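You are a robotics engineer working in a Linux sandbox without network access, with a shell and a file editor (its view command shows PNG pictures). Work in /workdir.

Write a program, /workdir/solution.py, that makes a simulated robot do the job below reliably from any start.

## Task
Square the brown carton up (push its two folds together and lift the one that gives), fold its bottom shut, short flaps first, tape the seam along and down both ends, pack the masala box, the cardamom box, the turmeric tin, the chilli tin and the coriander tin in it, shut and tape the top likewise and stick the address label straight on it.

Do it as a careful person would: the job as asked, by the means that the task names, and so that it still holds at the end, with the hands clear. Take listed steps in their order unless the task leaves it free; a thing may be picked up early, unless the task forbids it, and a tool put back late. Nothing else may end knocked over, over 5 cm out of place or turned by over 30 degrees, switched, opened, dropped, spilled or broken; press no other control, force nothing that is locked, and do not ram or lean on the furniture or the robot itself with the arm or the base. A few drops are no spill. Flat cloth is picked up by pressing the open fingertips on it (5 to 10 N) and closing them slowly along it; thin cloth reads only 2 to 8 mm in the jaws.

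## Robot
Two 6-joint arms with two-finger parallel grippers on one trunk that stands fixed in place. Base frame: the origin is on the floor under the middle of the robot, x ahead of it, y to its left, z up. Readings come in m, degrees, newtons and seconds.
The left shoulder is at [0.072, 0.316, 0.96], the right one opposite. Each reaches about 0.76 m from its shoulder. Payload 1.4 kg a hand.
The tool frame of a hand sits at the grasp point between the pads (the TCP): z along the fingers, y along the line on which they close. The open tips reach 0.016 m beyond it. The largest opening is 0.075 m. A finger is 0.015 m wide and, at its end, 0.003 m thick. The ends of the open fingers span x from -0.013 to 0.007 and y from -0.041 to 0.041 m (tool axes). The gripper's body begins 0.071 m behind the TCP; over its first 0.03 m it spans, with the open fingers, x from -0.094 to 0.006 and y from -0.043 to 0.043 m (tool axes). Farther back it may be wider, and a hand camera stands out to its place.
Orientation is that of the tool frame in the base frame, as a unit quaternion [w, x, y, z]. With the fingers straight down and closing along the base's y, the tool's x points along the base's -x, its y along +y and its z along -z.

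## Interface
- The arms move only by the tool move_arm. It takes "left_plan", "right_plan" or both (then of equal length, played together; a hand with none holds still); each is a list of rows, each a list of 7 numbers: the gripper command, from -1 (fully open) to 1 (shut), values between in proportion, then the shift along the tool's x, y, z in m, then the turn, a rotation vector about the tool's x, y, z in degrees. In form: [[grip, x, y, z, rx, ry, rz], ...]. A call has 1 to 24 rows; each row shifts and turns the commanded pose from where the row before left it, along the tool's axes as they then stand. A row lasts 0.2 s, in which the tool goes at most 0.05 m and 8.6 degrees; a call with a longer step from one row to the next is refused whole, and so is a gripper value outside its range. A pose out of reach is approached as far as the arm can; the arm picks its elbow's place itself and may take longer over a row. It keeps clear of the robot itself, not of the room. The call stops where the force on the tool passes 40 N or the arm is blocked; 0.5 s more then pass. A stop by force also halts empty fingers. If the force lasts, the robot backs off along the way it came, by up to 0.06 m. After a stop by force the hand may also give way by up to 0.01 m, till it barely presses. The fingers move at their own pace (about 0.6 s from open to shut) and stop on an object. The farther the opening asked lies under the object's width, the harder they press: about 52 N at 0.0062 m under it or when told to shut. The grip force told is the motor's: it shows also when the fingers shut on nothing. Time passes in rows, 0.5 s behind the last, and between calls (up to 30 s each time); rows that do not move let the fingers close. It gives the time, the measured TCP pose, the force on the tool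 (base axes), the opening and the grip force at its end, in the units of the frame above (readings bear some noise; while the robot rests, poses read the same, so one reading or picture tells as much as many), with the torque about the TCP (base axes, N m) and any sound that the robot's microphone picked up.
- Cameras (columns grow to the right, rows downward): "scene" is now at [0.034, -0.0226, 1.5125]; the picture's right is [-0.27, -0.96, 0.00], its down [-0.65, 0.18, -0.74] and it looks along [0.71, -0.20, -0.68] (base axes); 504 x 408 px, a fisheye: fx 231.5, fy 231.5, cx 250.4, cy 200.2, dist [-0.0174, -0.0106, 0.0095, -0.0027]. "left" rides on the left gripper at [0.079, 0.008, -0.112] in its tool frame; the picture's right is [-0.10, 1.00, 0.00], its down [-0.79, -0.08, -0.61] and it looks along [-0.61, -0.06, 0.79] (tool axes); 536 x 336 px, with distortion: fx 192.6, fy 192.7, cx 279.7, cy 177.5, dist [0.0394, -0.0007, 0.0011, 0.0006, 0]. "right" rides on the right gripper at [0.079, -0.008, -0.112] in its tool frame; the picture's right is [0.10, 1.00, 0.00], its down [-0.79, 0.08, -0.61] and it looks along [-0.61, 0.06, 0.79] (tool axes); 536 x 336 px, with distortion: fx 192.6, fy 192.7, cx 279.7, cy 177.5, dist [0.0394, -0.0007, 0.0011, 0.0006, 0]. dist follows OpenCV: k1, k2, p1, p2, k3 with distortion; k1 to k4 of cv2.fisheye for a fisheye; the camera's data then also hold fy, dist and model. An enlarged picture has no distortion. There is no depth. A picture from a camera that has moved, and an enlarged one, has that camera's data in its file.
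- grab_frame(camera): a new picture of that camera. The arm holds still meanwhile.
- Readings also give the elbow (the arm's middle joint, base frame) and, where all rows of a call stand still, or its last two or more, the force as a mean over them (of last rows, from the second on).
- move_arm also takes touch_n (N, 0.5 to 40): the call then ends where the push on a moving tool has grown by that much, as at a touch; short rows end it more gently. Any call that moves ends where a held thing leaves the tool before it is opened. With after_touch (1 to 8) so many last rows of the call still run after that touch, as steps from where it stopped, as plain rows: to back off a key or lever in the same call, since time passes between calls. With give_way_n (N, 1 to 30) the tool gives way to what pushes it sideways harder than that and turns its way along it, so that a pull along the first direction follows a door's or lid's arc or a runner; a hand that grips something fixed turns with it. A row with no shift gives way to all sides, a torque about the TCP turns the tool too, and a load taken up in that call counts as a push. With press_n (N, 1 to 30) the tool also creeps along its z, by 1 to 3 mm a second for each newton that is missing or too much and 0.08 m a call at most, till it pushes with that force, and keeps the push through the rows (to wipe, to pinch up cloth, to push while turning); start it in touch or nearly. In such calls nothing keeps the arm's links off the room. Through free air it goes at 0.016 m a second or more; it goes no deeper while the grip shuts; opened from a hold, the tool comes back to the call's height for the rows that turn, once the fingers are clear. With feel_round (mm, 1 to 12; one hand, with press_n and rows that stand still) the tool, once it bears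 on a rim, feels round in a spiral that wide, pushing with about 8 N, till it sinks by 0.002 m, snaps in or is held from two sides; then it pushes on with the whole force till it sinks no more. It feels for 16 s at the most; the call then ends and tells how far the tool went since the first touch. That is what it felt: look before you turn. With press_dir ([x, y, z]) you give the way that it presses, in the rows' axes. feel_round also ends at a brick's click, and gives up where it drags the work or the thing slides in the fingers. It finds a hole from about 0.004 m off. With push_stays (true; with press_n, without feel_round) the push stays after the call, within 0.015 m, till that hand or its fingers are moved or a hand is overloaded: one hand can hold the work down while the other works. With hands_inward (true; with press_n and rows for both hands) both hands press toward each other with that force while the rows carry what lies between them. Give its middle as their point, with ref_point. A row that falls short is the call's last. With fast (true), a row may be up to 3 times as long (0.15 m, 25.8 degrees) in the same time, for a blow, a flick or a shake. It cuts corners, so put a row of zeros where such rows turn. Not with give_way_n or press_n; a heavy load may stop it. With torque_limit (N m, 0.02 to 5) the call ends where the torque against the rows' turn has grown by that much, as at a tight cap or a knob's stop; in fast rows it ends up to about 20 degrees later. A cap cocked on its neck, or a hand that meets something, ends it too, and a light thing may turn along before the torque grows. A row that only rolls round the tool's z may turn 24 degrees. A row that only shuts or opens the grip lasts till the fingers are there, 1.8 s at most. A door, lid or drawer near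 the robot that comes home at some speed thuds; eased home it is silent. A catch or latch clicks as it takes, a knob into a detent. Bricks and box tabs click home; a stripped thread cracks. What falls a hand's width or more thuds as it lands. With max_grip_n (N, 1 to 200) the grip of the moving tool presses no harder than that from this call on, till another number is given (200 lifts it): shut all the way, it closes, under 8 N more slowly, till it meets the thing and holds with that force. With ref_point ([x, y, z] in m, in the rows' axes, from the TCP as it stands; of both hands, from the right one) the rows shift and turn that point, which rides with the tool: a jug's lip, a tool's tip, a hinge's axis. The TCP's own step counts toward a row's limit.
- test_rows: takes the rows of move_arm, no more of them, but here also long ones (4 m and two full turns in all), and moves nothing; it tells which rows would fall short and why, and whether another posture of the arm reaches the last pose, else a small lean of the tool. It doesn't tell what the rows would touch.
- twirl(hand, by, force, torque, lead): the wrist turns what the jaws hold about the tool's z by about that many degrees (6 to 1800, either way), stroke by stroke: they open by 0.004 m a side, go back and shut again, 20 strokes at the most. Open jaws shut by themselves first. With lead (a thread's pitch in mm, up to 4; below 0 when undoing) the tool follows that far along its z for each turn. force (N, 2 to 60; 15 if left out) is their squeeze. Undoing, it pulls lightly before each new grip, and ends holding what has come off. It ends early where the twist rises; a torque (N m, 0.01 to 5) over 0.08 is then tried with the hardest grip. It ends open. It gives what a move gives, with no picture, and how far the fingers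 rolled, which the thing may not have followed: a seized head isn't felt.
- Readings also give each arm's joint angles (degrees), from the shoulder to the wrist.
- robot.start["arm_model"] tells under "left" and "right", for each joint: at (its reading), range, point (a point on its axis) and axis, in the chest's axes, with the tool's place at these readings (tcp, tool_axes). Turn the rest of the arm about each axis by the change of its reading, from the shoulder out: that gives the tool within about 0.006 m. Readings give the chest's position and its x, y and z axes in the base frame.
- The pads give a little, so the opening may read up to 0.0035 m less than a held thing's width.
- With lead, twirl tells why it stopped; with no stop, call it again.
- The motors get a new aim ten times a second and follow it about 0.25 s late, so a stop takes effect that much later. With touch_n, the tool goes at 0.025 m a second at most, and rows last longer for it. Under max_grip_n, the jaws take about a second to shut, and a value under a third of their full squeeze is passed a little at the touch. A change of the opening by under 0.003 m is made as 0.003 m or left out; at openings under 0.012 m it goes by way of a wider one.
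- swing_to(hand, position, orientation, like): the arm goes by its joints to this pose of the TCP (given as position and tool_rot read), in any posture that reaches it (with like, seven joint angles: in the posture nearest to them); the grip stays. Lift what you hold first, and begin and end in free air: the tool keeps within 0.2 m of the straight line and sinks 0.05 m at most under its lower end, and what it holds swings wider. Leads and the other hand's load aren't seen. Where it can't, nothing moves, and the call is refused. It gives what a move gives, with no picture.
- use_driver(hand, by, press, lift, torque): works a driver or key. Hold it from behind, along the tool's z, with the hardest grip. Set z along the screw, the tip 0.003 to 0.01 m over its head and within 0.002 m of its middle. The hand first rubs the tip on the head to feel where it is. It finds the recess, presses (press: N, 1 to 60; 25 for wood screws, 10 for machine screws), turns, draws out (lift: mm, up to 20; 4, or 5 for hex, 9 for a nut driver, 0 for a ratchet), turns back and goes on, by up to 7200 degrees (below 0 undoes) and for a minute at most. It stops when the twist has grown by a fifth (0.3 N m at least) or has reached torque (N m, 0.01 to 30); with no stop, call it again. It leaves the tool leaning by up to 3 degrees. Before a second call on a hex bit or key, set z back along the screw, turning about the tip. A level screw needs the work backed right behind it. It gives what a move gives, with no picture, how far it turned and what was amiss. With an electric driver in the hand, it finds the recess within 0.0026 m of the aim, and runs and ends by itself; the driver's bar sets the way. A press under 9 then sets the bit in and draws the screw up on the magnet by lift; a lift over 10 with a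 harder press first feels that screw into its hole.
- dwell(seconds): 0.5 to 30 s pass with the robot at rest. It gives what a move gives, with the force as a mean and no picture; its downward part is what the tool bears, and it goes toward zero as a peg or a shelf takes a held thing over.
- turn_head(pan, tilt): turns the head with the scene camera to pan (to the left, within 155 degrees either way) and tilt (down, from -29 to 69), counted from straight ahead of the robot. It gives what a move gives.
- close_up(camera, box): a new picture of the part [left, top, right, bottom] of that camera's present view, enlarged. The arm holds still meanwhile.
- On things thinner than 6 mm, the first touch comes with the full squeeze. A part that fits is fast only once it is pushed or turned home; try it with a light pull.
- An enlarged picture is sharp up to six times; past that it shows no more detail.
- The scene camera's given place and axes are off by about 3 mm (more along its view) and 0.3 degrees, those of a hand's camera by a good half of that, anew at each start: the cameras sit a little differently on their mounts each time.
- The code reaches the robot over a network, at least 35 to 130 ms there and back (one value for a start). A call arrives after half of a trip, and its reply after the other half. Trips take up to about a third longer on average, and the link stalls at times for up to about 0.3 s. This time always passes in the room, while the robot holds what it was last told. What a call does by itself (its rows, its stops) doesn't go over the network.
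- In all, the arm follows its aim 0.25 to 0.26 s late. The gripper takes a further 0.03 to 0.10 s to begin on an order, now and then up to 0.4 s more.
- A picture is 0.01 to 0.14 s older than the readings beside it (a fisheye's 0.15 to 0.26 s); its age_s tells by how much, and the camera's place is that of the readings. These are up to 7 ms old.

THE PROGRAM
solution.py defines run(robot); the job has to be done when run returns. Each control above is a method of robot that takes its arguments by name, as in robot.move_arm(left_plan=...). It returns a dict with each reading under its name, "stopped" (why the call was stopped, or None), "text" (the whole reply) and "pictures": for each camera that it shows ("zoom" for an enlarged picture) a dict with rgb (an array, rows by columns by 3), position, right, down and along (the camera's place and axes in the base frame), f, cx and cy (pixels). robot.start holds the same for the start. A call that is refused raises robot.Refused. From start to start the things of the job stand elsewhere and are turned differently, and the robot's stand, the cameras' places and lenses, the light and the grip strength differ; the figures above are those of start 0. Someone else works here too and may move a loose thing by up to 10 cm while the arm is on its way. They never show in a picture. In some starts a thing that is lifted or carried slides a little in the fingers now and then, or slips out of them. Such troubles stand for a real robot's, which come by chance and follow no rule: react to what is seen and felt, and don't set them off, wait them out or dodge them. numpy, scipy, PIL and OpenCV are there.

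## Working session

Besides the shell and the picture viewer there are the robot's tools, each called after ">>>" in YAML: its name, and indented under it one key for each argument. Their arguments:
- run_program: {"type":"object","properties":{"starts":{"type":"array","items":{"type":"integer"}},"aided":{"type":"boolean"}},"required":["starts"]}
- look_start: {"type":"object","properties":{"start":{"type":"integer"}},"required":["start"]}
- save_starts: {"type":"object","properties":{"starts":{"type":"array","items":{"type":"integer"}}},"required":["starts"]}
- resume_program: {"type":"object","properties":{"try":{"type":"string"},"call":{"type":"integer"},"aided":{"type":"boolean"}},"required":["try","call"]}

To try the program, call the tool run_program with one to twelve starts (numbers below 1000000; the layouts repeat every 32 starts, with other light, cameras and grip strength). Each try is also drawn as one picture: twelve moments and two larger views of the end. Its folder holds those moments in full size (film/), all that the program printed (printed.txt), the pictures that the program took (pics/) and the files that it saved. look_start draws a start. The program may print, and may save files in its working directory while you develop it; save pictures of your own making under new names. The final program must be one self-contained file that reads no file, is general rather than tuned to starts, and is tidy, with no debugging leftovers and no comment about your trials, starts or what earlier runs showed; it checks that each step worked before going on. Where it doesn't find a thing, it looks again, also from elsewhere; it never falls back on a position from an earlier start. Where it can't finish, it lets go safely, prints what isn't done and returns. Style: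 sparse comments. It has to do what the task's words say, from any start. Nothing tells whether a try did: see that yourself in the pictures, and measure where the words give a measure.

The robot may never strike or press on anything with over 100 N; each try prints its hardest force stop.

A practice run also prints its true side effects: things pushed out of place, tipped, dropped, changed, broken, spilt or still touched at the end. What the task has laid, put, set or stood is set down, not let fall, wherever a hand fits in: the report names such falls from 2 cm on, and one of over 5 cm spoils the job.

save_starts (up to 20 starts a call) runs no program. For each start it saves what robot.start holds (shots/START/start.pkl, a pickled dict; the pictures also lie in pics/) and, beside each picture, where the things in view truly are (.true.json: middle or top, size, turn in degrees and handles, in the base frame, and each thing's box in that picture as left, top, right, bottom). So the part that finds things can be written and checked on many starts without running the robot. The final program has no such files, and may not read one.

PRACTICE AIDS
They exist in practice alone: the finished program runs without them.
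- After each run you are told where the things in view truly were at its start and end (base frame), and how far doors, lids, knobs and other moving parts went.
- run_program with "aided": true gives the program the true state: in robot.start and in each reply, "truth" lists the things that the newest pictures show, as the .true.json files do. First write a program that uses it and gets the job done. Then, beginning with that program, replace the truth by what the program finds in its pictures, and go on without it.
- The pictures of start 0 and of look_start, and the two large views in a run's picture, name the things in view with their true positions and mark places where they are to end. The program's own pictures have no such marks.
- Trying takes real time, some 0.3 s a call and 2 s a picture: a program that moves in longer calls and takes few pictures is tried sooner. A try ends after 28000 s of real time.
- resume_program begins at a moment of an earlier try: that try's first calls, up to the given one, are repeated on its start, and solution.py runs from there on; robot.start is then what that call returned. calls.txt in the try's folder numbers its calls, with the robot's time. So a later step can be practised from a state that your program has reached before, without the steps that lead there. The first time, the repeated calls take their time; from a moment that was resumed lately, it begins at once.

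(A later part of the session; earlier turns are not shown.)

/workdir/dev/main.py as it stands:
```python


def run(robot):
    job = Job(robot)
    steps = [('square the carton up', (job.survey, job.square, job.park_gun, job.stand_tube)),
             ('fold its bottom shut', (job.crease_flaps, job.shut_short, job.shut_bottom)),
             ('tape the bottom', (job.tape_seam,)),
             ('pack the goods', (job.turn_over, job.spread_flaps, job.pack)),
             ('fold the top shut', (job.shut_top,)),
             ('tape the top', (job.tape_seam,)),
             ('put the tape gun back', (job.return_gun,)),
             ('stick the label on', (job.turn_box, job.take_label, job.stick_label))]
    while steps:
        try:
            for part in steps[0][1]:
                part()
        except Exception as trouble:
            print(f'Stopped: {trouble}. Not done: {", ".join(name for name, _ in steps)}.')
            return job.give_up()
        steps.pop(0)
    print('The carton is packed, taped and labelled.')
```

```bash
cd /workdir; ./sm2 137 | head -120; wc -l dev/base.py dev/see.py dev/job.py dev/main.py; cat dev/mkfinal.sh dev/upto
```

```text
## 137_start121 =spread_flaps@379; [t=915.9] heard: thud; UPSET pack_one 13 (left hand): the held thing left the tool; AGAIN the turmeric tin is not in the carton; =shut_top@528; [t=1281.9] right hand out of reach, : row 1 (row 1: the arm can't take that pose from this posture; short by 0.0 m and 3.0 d; UPSET lay_tape right hand out of reach,; =stick_label@702
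## 137_start122 =shut_bottom@243; [t=605.6] heard: thud; UPSET lay_tape 7 (right hand): the held thing left the tool; AGAIN the seam is not taped; AGAIN the tape gun is not in its place; AGAIN the tape gun is not in its place; AGAIN the seam is not taped; =pack@638; UPSET fold_long_over () a long flap has not gone home; UPSET fold_long_over () a long flap has not gone home; =stick_label@945
## 137_start123 =shut_bottom@258; TIGHT route right [ 0.025 -0.012 -0.012] take_gun; =stick_label@715
## 137_start125 =spread_flaps@387; UPSET pack_one the masala box has been moved; AGAIN the masala box is not in the carton; =turn_box@659; TIGHT route right [ 0.025 -0.033 -0.033] pinch_label; [t=1485.5] right hand out of reach, : row 8 (row 8: the arm would meet the robot's body; short by 0.011 m and 2.0 degrees); TIGHT route right [-0.013 -0.033 -0.033] pinch_label; [t=1486.3] right hand out of reach, : row 1 (row 1: the arm would meet the robot's body; short by 0.017 m and 3.0 degrees); UPSET peel_label () right hand out of reach,; [t=1488.5] right hand out of reach, : row 3 (row 3: the arm would meet the robot's body; short by 0.014 m and 0.0 degrees); [t=1489.5] right hand out of reach, : row 1 (row 1: the arm would meet the robot's body; short by 0.047 m and 4.0 degrees); [t=1490.5] right hand out of reach, : row 1 (row 1: the arm would meet the robot's body; short by 0.042 m and 0.0 degrees); [t=1491.3] right hand out of reach, : row 1 (row 1: the arm would meet the robot's body; short by 0.02 m and 0.0 degrees); [t=1492.3] right hand out of reach, : row 1 (row 1: the arm would meet the robot's body; short by 0.042 m and 6.0 degrees); [t=1493.4] right hand out of reach, : row 1 (row 1: the arm would meet the robot's body; short by 0.042 m and 0.0 degrees); [t=1494.2] right hand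 out of reach, : row 1 (row 1: the arm would meet the robot's body; short by 0.019 m and 0.0 degrees); [t=1495.2] right hand out of reach, : row 1 (row 1: the arm would meet the robot's body; short by 0.041 m and 4.0 degrees); [t=1496.3] right hand out of reach, : row 1 (row 1: the arm would meet the robot's body; short by 0.03 m and 7.0 degrees); TIGHT route right [ 0.001 -0.027 -0.025] pinch_label; [t=1497.7] right hand out of reach, : row 2 (row 2: the arm would meet the robot's body; short by 0.004 m and 0.0 degrees); TIGHT route right [-0.015 -0.025 -0.025] pinch_label; [t=1499.4] right hand out of reach, : row 4 (row 4: the arm would meet the robot's body; short by 0.015 m and 3.0 degrees); UPSET peel_label () right hand out of reach,; [t=1501.7] right hand out of reach, : row 3 (row 3: the arm would meet the robot's body; short by 0.008 m and 0.0 degrees); TIGHT route right [ 0.025 -0.025 -0.025] pinch_label; [t=1508.1] right hand out of reach, : row 13 (row 13: the arm would meet the robot's body; short by 0.02 m and 4.0 degrees); TIGHT route right [-0.008 -0.027 -0.025] pinch_label; [t=1509.6] right hand out of reach, : row 4 (row 4: the arm would meet the robot's body; short by 0.027 m and 3.0 degrees); UPSET peel_label () right hand out of reach,; [t=1511.6] right hand out of reach, : row 2 (row 2: the arm would meet the robot's body; short by 0.018 m and 0.0 degrees); TIGHT route right [ 0.025 -0.027 -0.025] pinch_label; [t=1517.0] STOP 8 (right hand): force at 159 N; UPSET peel_label () 8 (right hand): force at 159 N; FAILED take_label 8 (right hand): force at 159 N; 
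## 137_start126 FAILED square the turmeric tin is out of reach; 
## 137_start127 =spread_flaps@375; UPSET pack_one the chilli tin has been moved; AGAIN the chilli tin is not in the carton; =stick_label@698
## 137_start128 =shut_bottom@243; AGAIN the seam is not taped; [t=776.3] heard: thud; UPSET lay_tape 11 (right hand): the held thing left the tool; AGAIN the seam is not taped; AGAIN the tape gun is not in its place; AGAIN the tape gun is not in its place; =turn_box@800; [t=1756.5] STOP 2 (right hand): force at 52 N; =stick_label@865
## 137_start129 =pack@501; AGAIN moved; =turn_box@686; [t=1523.6] STOP 2 (right hand): force at 50 N; =stick_label@747
## 137_start130 =shut_bottom@271; UPSET lay_tape the tape gun has been moved; AGAIN the seam is not taped; UPSET lay_tape the tape gun has been moved; AGAIN the seam is not taped; UPSET lay_tape the tape gun has been moved; AGAIN the seam is not taped; UPSET lay_tape the tape gun has been moved; AGAIN the seam is not taped; FAILED tape_seam the seam is not taped; 
## 137_start131 UPSET 1 (left hand): the held thing left the tool; =crease_flaps@174; [t=429.1] STOP 1 (right hand): force at 40 N; =tape_seam@334; [t=771.6] right hand out of reach, : row 22 (row 22: the arm can't take that pose from this posture; short by 0.008 m and 1.; [t=773.2] right hand out of reach, : row 1 (row 1: the arm can't take that pose from this posture; short by 0.006 m and 2.0; UPSET stand_upright right hand out of reach,; =stick_label@731
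## 137_start132 =stick_label@706
## 137_start133 =pack@511; UPSET fold_long_over () a long flap has not gone home; =stick_label@771
   434 dev/base.py
   480 dev/see.py
  1701 dev/job.py
    21 dev/main.py
  2636 total
#!/bin/bash
cd /workdir/dev; cat base.py see.py job.py main.py | grep -v '#D$' > ${1:-/workdir/solution.py}; python3 -m py_compile ${1:-/workdir/solution.py}; python3 -m pyflakes ${1:-/workdir/solution.py} 2>/dev/null; wc ${1:-/workdir/solution.py}
#!/bin/bash
# usage: upto STAGE [tags to look at]
cd /workdir/dev; echo "LAST = '$1'; PEEK = '$2'.split()" > /tmp/last.py; ./mk.sh e1.py /tmp/last.py
```

```bash
cd /workdir/dev; cat base.py
```

```text
from contextlib import suppress
from copy import copy
from functools import lru_cache, partial

import numpy as np
import cv2
from scipy.spatial.transform import Rotation as Rot
from scipy.optimize import least_squares

TABLE = 0.74
X, Y, Z = np.eye(3)
SWEEP = np.array([1.0, 1.0, 0.8, 0.5, 0.5, 0.3])
STIFFNESS = np.array([350.0, 350.0, 350.0, 10.0, 11.0, 10.0])
AXES = ('right', 'down', 'along')
SAG = np.array([-0.0014, 0.0, -0.0002])
FIXTURES = ('other arm', 'upper arm', 'trunk', 'table', 'wall', 'card', 'unseen')


def vec(*a):
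    return np.array(a, float)


def unit(v):
    v = np.asarray(v, float)
    return v / np.linalg.norm(v)


def rot(axis, deg):
    return Rot.from_rotvec(unit(axis) * np.radians(deg)).as_matrix()


def turn_between(Ra, Rb):
    return Rot.from_matrix(Ra.T @ Rb).as_rotvec(degrees=True)


def tool(z, x):
    """Tool frame with the fingers along z and the camera on the side of x."""
    z = unit(z)
    x = unit(np.asarray(x, float) - z * np.dot(x, z))
    return np.column_stack([x, np.cross(z, x), z])


def down(yaw=0.0):
    return rot(Z, yaw) @ tool(-Z, -X)


def wrap(a, period=360.0):
    return (a + period / 2) % period - period / 2


def heading(v):
    return np.degrees(np.arctan2(v[1], v[0]))


def sincos(deg):
    return np.sin(np.radians(deg)), np.cos(np.radians(deg))


def yawed(deg):
    s, c = sincos(deg)
    return np.array([[c, -s, 0], [s, c, 0], [0, 0, 1.0]])


def lifted(p, z):
    return vec(p[0], p[1], z)


class Chain:
    def __init__(self, model, chest, side, zeros):
        used = [0, 1, 3, 4, 5, 6]
        self.side = side
        self.at = np.radians(np.array(model['at'])[used])
        self.limits = np.radians(np.array(model['range'])[used]) + zeros[:, None]
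        self.points = np.array(model['point'])[used] + chest
        self.axes = np.array([unit(a) for a in np.array(model['axis'])[used]])
        self.cross = [np.cross(np.eye(3), a) for a in self.axes]
        self.tcp = np.array(model['tcp']) + chest
        self.R = Rot.from_matrix(np.array(model['tool_axes']).T).as_matrix()
        self.level = [v[0] for v in self.fk(np.radians([[0, 0, 90, 0, 90, 0]]))]
        self.base = lifted(self.level[2][0], 0)

    def fk(self, Q):
        """Tool positions and orientations, and the joints' points and axes, for rows of joint angles."""
        R, t, P, A = np.tile(np.eye(3), (len(Q), 1, 1)), np.zeros((len(Q), 3)), [], []
        for i in range(6):
            P.append(R @ self.points[i] + t)
            A.append(R @ self.axes[i])
            a, K = (Q[:, i] - self.at[i])[:, None, None], self.cross[i]
            R = R @ (np.eye(3) + np.sin(a) * K + (1 - np.cos(a)) * (K @ K))
            t = P[-1] - R @ self.points[i]
        return R @ self.tcp + t, R @ self.R, np.stack(P, 1), np.stack(A, 1)

    def ik(self, p, R):
        """Joint angles for one or many poses, and their margin in degrees to the limits (below 0: out of reach)."""
        tcp, flat, (_, shoulder, elbow, knuckle, wrist, _), _ = self.level
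        wrist, fore, upper = lifted(wrist, knuckle[2]), knuckle - elbow, elbow[2] - shoulder[2]
        M = R @ flat.T
        w = p + M @ (wrist - tcp) - self.base
        swing = np.arctan2(w[..., 1], w[..., 0])
        c, s = np.cos(swing), np.sin(swing)
        aside = M[..., 1, :] * c[..., None] - M[..., 0, :] * s[..., None]
        pitch = np.arctan2(-M[..., 2, 0], M[..., 0, 0] * c + M[..., 1, 0] * s)
        link, long = wrist[0] - knuckle[0], np.hypot(fore[0], fore[2])
        out = np.hypot(w[..., 0], w[..., 1]) - link * np.cos(pitch) - shoulder[0] + self.base[0]
        up = w[..., 2] + link * np.sin(pitch) - shoulder[2]
        bend = np.arccos(np.clip((out ** 2 + up ** 2 - upper ** 2 - long ** 2) / (2 * upper * long), -1, 1))
        q2 = np.arctan2(out, up) - np.arctan2(long * np.sin(bend), upper + long * np.cos(bend))
        q3 = bend + np.arctan2(fore[2], fore[0])
        q = np.stack([-self.side * swing, q2, q3, pitch - q2 - q3 + np.pi / 2, np.pi / 2 + self.side * np.arcsin(np.clip(aside[..., 0], -1, 1)),
                      self.side * np.arctan2(aside[..., 2], aside[..., 1])], -1)
        margin = np.minimum(q - self.limits[:, 0], self.limits[:, 1] - q).min(-1)
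        return q, np.degrees(np.minimum(margin, 0.5 * bend - 0.12))


class Arm:
    """Holds true poses. They differ from those read and ordered, as the zero of each joint is off."""

    def __init__(self, name, start):
        self.name, self.side = name, 1 if name == 'left' else -1
        self.model, self.chest = start['arm_model'][name], np.array(start['chest position'])
        self.zeros = np.zeros(6)
        self.chain = self.nominal = Chain(self.model, self.chest, self.side, self.zeros)
        self.let_go()
        self.read(start)
        self.resync()
        self.grip = 1.0 if self.squeeze > 5 else opening(self.gap)

    def rezero(self, zeros):
        """With the fingers down in front of the shoulder, the place that is read is right."""
        q = self.nominal.ik(self.nominal.base + (0.31, 0, 0.82), down())[0]
        before, after = self.nominal.fk(np.array([q, q + zeros]))[0]
        self.zeros, self.chain = zeros, Chain(self.model, self.chest + before - after + SAG, self.side, zeros)

    def converted(self, Q, p, R, way):
        """Poses that ride with the hand at these joint angles, from read to true (way 1) or back (way -1)."""
        source, target = (self.nominal, self.chain)[::way]
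        (p0, R0, _, _), (p1, R1, _, _) = source.fk(Q), target.fk(Q + way * self.zeros)
        turn = R1 @ R0.transpose(0, 2, 1)
        return p1 + np.einsum('nij,nj->ni', turn, p - p0), turn @ R

    def truly(self, p, R):
        return [v[0] for v in self.converted(self.q[None] - self.zeros, p, R, 1)]

    def ordered(self, way):
        p, R, grips = (np.array(v) for v in zip(*way))
        return list(zip(*self.converted(self.chain.ik(p, R)[0], p, R, -1), grips))

    def read(self, r):
        n = self.name
        w, x, y, z = r[n + '_tool_rot']
        self.q = np.radians(np.array(r[n + '_joint angles'])[[0, 1, 3, 4, 5, 6]]) + self.zeros
        self.p, self.R = self.truly(r[n + '_position'], Rot.from_quat([x, y, z, w]).as_matrix())
        self.force = np.array(r.get(n + '_mean force', r[n + '_contact_force']))
        self.torque = np.array(r[n + '_wrist_torque'])
        self.gap = r[n + '_finger_gap']
        self.squeeze = r[n + '_gripper_force']

    @property
    def tip(self):
        return self.p + 0.016 * self.R[:, 2]

    def let_go(self):
        self.load, self.put_back = np.zeros((0, 4)), None

    def resync(self):
        self.cp, self.cR = self.sent = self.p, self.R
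        self.untrim()

    def untrim(self):
        self.trim, self.twist = np.zeros(3), np.eye(3)

    def balls(self, Q, gap, loaded=True):
        """Centres and radii of balls that cover arm, hand and load, for rows of joint angles."""
        p, R, P, A = self.chain.fk(np.atleast_2d(Q))
        hand = np.vstack([hand_spheres(gap), self.load[:None if loaded else 0]])
        joints = (p + R @ vec(-0.044, 0, -0.185), P[:, 3], P[:, 2], P[:, 1])
        links = [np.linspace(a, b, n, axis=1) for a, b, n in zip(joints, joints[1:], (3, 7, 7))]
        motor = joints[0] + 0.062 * self.side * A[:, 4]
        centres = np.concatenate([p[:, None] + hand[:, :3] @ R.transpose(0, 2, 1), motor[:, None], *links], axis=1)
        return centres, np.r_[hand[:, 3], np.full(18, 0.038)]

    def loaded(self, p, R, *pushes):
        """The command under which the soft arm rests at p, R while it exerts each (force, at point)."""
        q = self.chain.ik(p, R)[0][None]
        p0, _, P, A = (v[0] for v in self.chain.fk(q))
        tau = sum(np.cross(A, at - P) @ force for force, at in pushes)
        p1, R1, _, _ = self.chain.fk(q + tau / STIFFNESS)
        return p + p1[0] - p0, R1[0]

    def margin(self, p, R):
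        return self.chain.ik(p, R)[1]

    def leant(self, p, R, margin=5):
        """R with the fingers leant outward as far as the arm needs to reach p."""
        leans = Rot.from_rotvec(np.arange(0, 60, 1.5)[:, None] * unit(np.cross(p - self.chain.base, Z)), degrees=True).as_matrix() @ R
        return leans[np.argmax(self.margin(p, leans) > margin)]


def opening(gap):
    return float(np.clip(1 - 2 * gap / 0.075, -1, 1))


def subdivided(ways, step, turn):
    """Ways of equal length, filled in so that no row of any of them shifts or turns too far."""
    full = [[way[0]] for way in ways]
    for k in range(1, len(ways[0])):
        legs = [(way[k][0] - way[k - 1][0], turn_between(way[k - 1][1], way[k][1])) for way in ways]
        n = max(1, *(int(np.ceil(max(np.linalg.norm(d) / step, np.linalg.norm(r) / turn) - 1e-6)) for d, r in legs))
        for rows, way, (d, r) in zip(full, ways, legs):
            (p, R, _), grip = way[k - 1], way[k][2]
            rows += [(p + d * s, R @ Rot.from_rotvec(r * s, degrees=True).as_matrix(), grip) for s in np.arange(1, n + 1) / n]
    return full


def filled(corners, step):
    return np.vstack([np.linspace(a, b, 2 + int(np.abs(b - a).max() / step)) for a, b in zip(corners, corners[1:])])


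class Upset(Exception):
    """A step went wrong in a way that another try may mend."""


class Body:
    def __init__(self, robot):
        self.robot = robot
        self.L, self.R = Arm('left', robot.start), Arm('right', robot.start)
        self.last = robot.start
        self.heard = []
        self.blocks = {'table': [(vec(0.7, 0, TABLE - 0.1), np.eye(3), vec(1.0, 2.0, 0.2))],
                       'trunk': [(vec(-0.03, 0, 1.1), np.eye(3), vec(0.1, 0.12, 1.0)), (vec(0.04, 0, 0.875), np.eye(3), vec(0.244, 0.836, 0.04))]}
        self.dice = np.random.default_rng(0)

    def take(self, r):
        if 'left_position' in r:
            self.L.read(r)
            self.R.read(r)
            self.last = r
            self.heard += str(r.get('heard', '')).split(', ')
        return r

    def move(self, paths, step=0.035, turn=7.5, rest=0, strict=True, **options):
        """Plays waypoints (position, orientation, grip) of one or both arms in step. Tells why it stopped, if it did."""
        wanted, ways = {}, []
        for a, way in paths.items():
            wanted[a] = (a.cp, a.cR, a.grip)
            ways.append([(*a.sent, a.grip)])
            for k in range(max(len(w) for w in paths.values())):
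                p, R, g = (old if new is None else new for old, new in zip(wanted[a], (*way[min(k, len(way) - 1)], None, None)))
                wanted[a] = (p, a.leant(p, R, 0), g)
                ways[-1].append((p + a.trim, a.twist @ wanted[a][1], g))
        ways = {a: [way[0]] + [(p, a.leant(p, R, 0), g) for p, R, g in way[1:]] for a, way in zip(paths, subdivided(ways, step, turn))}
        rows = {a: [[float(v) for v in (g, *(R0.T @ (p - p0)), *turn_between(R0, R))] for (p0, R0, _), (p, R, g) in zip(way, way[1:])]
                + [[float(way[-1][2])] + [0.0] * 6] * rest for a, way in zip(paths, subdivided([a.ordered(ways[a]) for a in paths], 0.0495, 8.55))}
        total = len(next(iter(rows.values())))
        size = int(np.ceil(total / np.ceil(total / 24)))
        for i in range(0, total, size):
            r = self.take(self.robot.move_arm(**{a.name + '_plan': rows[a][i:i + size] for a in paths}, **options))
            why = r['stopped'] or next((k for k in r if 'out of reach' in k), None)
            if why:
                for a in paths:
                    a.resync()
                    a.grip = rows[a][i][0]
                lost = [a for a in (self.L, self.R) if 'left the tool' in why and a.name + ' hand' in why and len(a.load)]
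                for a in lost:
                    a.let_go()
                if strict or lost:
                    raise Upset(why)
                return why
        for a in paths:
            a.cp, a.cR, a.grip = np.array(wanted[a][0]), np.array(wanted[a][1]), wanted[a][2]
            a.sent = ways[a][-1][:2]
        return None

    def settle(self, *arms, pose=None, within=0.002):
        """Trims the commands till the soft arms read the wanted poses."""
        for _ in range(3):
            off = {a: pose or (a.cp, a.cR) for a in arms}
            off = {a: (p, R) for a, (p, R) in off.items()
                   if np.linalg.norm(p - a.p) > within or np.linalg.norm(turn_between(a.R, R)) > 1.2}
            if not off:
                return
            for a, (p, R) in off.items():
                a.trim = a.trim + p - a.p
                a.twist = a.twist @ R @ a.R.T
            self.move({a: [(None,)] for a in off}, rest=1)

    def feel(self, poses, way, start=0.008, most=0.014):
        """Moves the hands in small steps along way till each bears on something. Tells how far beyond its pose that is."""
        self.move({a: [(p - start * way, *more)] for a, (p, *more) in poses.items()}, step=0.014)
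        going = list(poses)
        for depth in np.arange(0.005 - start, most + 0.003, 0.005):
            before = {a: a.p for a in going}
            self.move({a: [(poses[a][0] + depth * way,)] for a in going}, rest=1)
            going = [a for a in going if (a.p - before[a]) @ way > 0.0022]
            if not going:
                break
        return {a: (a.p - poses[a][0]) @ way for a in poses}

    def other(self, arm):
        return self.R if arm is self.L else self.L

    def rooms(self, arm, Q, gap):
        """How far the arm stays from each thing and from the robot itself, for rows of joint angles."""
        (c, r), other = arm.balls(Q, gap), self.other(arm)
        return {'other arm': apart(c, r, *other.balls(other.q, other.gap)), 'upper arm': apart(c[:, :-17], r[:-17], c[:, -5:], r[-5:]),
                **{name: np.min([(outside(c, *k) - r).min(1) for k in blocks], axis=0) for name, blocks in self.blocks.items()}}

    def room(self, arm, Q, gap, ignore=()):
        return np.min([room for name, room in self.rooms(arm, Q, gap).items() if name not in ignore], axis=0)

    def route(self, arm, goal, gap):
        """Joint corners of a short way to the goal. It gives loose things a wide berth and comes at them head on."""
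        ends = np.array([arm.q, goal])
        tight, (tips, hands, _, _) = self.rooms(arm, ends, gap), arm.chain.fk(ends)
        berths = [(name, *((0.026, 0.2) if name in FIXTURES else (0.042, 0.5))) for name in tight]

        def rated(way):
            Q = filled(way, 0.07)
            near, rooms = np.linalg.norm(arm.chain.fk(Q)[0][:, None] - tips, axis=2), self.rooms(arm, Q, gap)
            lack = sum(max((np.minimum(wide, (tight[name] - 0.004 + slope * near).min(1)) - rooms[name]).max(), 0) for name, wide, slope in berths)
            return 400 * lack + np.linalg.norm(np.diff(way, axis=0) * SWEEP, axis=1).sum(), lack, way

        def best_of(vias, *others):
            return min((*others, *(rated(np.array([ends[0], *np.clip(v, low, high), ends[1]])) for v in vias)), key=lambda r: r[0])

        if not rated(ends)[1]:
            return ends
        low, high = (arm.chain.limits + vec(0.12, -0.12)).T
        best = best_of(ends - np.radians([0, a, e, 0, 0, 0]) for a in (0, 10, 25) for e in (0, 15, 30))
        for k in (1, 0):
            offs = tips[k] + np.array([d * unit(way) for d in (0.05, 0.1) for way in (Z, -hands[k][:, 2], 1.01 * Z - hands[k][:, 2])])
            q, margin = arm.chain.ik(offs, np.array([arm.leant(p, hands[k]) for p in offs]))
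            best = best_of(((best[2][1], v) if k else (v, best[2][2]) for v in (ends[k], *q[margin > 0])), best)
        for k in range(260):
            if k >= 20 and best[1] < 0.00003 * k:
                break
            moved = self.dice.choice([[1, 0], [0, 1], [1, 1]])[:, None] * self.dice.normal(0, self.dice.choice([0.05, 0.15, 0.4]), 6)
            best = best_of([best[2][1:3] + moved], best)
        self.lack = best[1], k  #D
        return best[2]

    def paced(self, arm, way, gap, step):
        """Poses along the way, a row apart, and closer together where room is scarce."""
        Q = filled(way, 0.025)
        p, R, _, _ = arm.chain.fk(Q)
        pace = np.clip(0.6 * self.room(arm, Q[1:], gap, ignore=('trunk', 'upper arm')), min(step, 0.018), step)
        turns = Rot.from_matrix(R[:-1].transpose(0, 2, 1) @ R[1:]).magnitude()
        rows = np.r_[0, np.cumsum(np.maximum(np.linalg.norm(np.diff(p, axis=0), axis=1), 0.33 * turns) / pace)]
        picked = np.linspace(0, rows[-1], 2 + int(rows[-1]))[1:]
        return list(zip(*arm.chain.fk(np.array([np.interp(picked, rows, q) for q in Q.T]).T)[:2]))

    def travel(self, goals, step=0.045, **options):
        """Takes arms through free air to poses (position, orientation and grip, if that changes)."""
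        for a, (p, R, *grip) in goals.items():
            R = a.leant(p, R, 0)
            gap = max(a.gap, 0.0375 * (1 - grip[0])) if grip else a.gap
            for last in (False, True):
                poses = self.paced(a, self.route(a, a.chain.ik(p, R)[0], gap), gap, min(step, 0.033) if len(a.load) else step)
                a.untrim()
                why = self.move({a: [(*w, *grip) for w in (*poses[:-1], (p, R))]}, 0.048, 8.45, strict=last, **options)
                if not why:
                    break
                if 'out of reach' not in why:
                    raise Upset(why)

    def go(self, arm, p=None, R=None, grip=None, **options):
        return self.move({arm: [(p, R, grip)]}, **options)

    def play(self, *way, **options):
        return self.move({a: [poses[a] for poses in way] for a in way[0]}, **options)


class View:
    def __init__(self, pic):
        self.rgb = np.asarray(pic['rgb'])
        self.o = np.array(pic['position'], float)
        self.R = Rot.from_matrix(np.column_stack([pic[k] for k in AXES])).as_matrix()
        self.K = np.array([[pic['f'], 0, pic['cx']], [0, pic.get('fy', pic['f']), pic['cy']], [0, 0, 1.0]])
        self.fisheye = pic.get('model') == 'fisheye'
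        self.dist = np.array(pic.get('dist', np.zeros(5)), float)

    def project(self, points):
        c = (np.asarray(points, float) - self.o) @ self.R
        flat = c.reshape(-1, 3)
        k = self.dist
        if self.fisheye:
            r = np.hypot(flat[:, 0], flat[:, 1]) + 1e-12
            t = np.arctan2(r, flat[:, 2])
            s = t * (1 + k[0] * t ** 2 + k[1] * t ** 4 + k[2] * t ** 6 + k[3] * t ** 8) / r
            u, v = flat[:, 0] * s, flat[:, 1] * s
        else:
            x, y = (flat[:, :2] / np.maximum(flat[:, 2:], 1e-3)).T
            r2 = np.minimum(x * x + y * y, 9.0)
            s = 1 + k[0] * r2 + k[1] * r2 ** 2
            u = x * s + 2 * k[2] * x * y + k[3] * (r2 + 2 * x * x)
            v = y * s + k[2] * (r2 + 2 * y * y) + 2 * k[3] * x * y
        uv = np.stack([u * self.K[0, 0] + self.K[0, 2], v * self.K[1, 1] + self.K[1, 2]], -1)
        return uv.reshape(c.shape[:-1] + (2,))

    def rays(self, uv):
        uv = np.asarray(uv, float)
        undo = cv2.fisheye.undistortPoints if self.fisheye else cv2.undistortPoints
        n = undo(uv.reshape(-1, 1, 2), self.K, self.dist).reshape(-1, 2)
        return (np.c_[n, np.ones(len(n))] @ self.R.T).reshape(uv.shape[:-1] + (3,))

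    def on_plane(self, uv, z):
        d = self.rays(uv)
        return self.o + d * (z - self.o[2]) / d[..., 2:]


@lru_cache(64)
def hand_spheres(gap):
    """Rows of x, y, z, radius in the tool frame."""
    s = []
    for z, thick in ((0.013, 0.003), (0.004, 0.006), (-0.008, 0.009), (-0.022, 0.013), (-0.038, 0.019), (-0.055, 0.026)):
        r, back = thick / 2, -0.005 - 1.26 * (0.015 - z)
        for x in np.linspace(0.006 - r, back + r, 2 + int(-back / 0.015)):
            s += [(x, side * (gap / 2 + r), z, r) for side in (-1, 1)]
    s += [(x, y, -0.083, 0.012) for x in np.linspace(-0.085, -0.006, 6) for y in np.linspace(-0.035, 0.035, 5)]
    s += [(-0.044, 0, z, 0.032) for z in (-0.115, -0.14, -0.165)]
    s += [(0.08, 0, -0.125, 0.019), (0.055, 0, -0.13, 0.013), (0.03, 0, -0.13, 0.013), (0.005, 0, -0.13, 0.013)]
    return np.array(s)


def apart(centres, radii, others, sizes):
    """The least gap between two sets of balls, for each row."""
    d = (centres ** 2).sum(2)[:, :, None] + (others ** 2).sum(2)[:, None] - 2 * centres @ others.transpose(0, 2, 1)
    return (np.sqrt(np.maximum(d, 0)) - radii[:, None] - sizes).min((1, 2))


def outside(points, middle, axes, size):
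    """Signed distance of points from a block."""
    d = np.abs((points - middle) @ axes) - np.asarray(size) / 2
    return np.linalg.norm(np.maximum(d, 0), axis=-1) + np.minimum(d.max(-1), 0)
```

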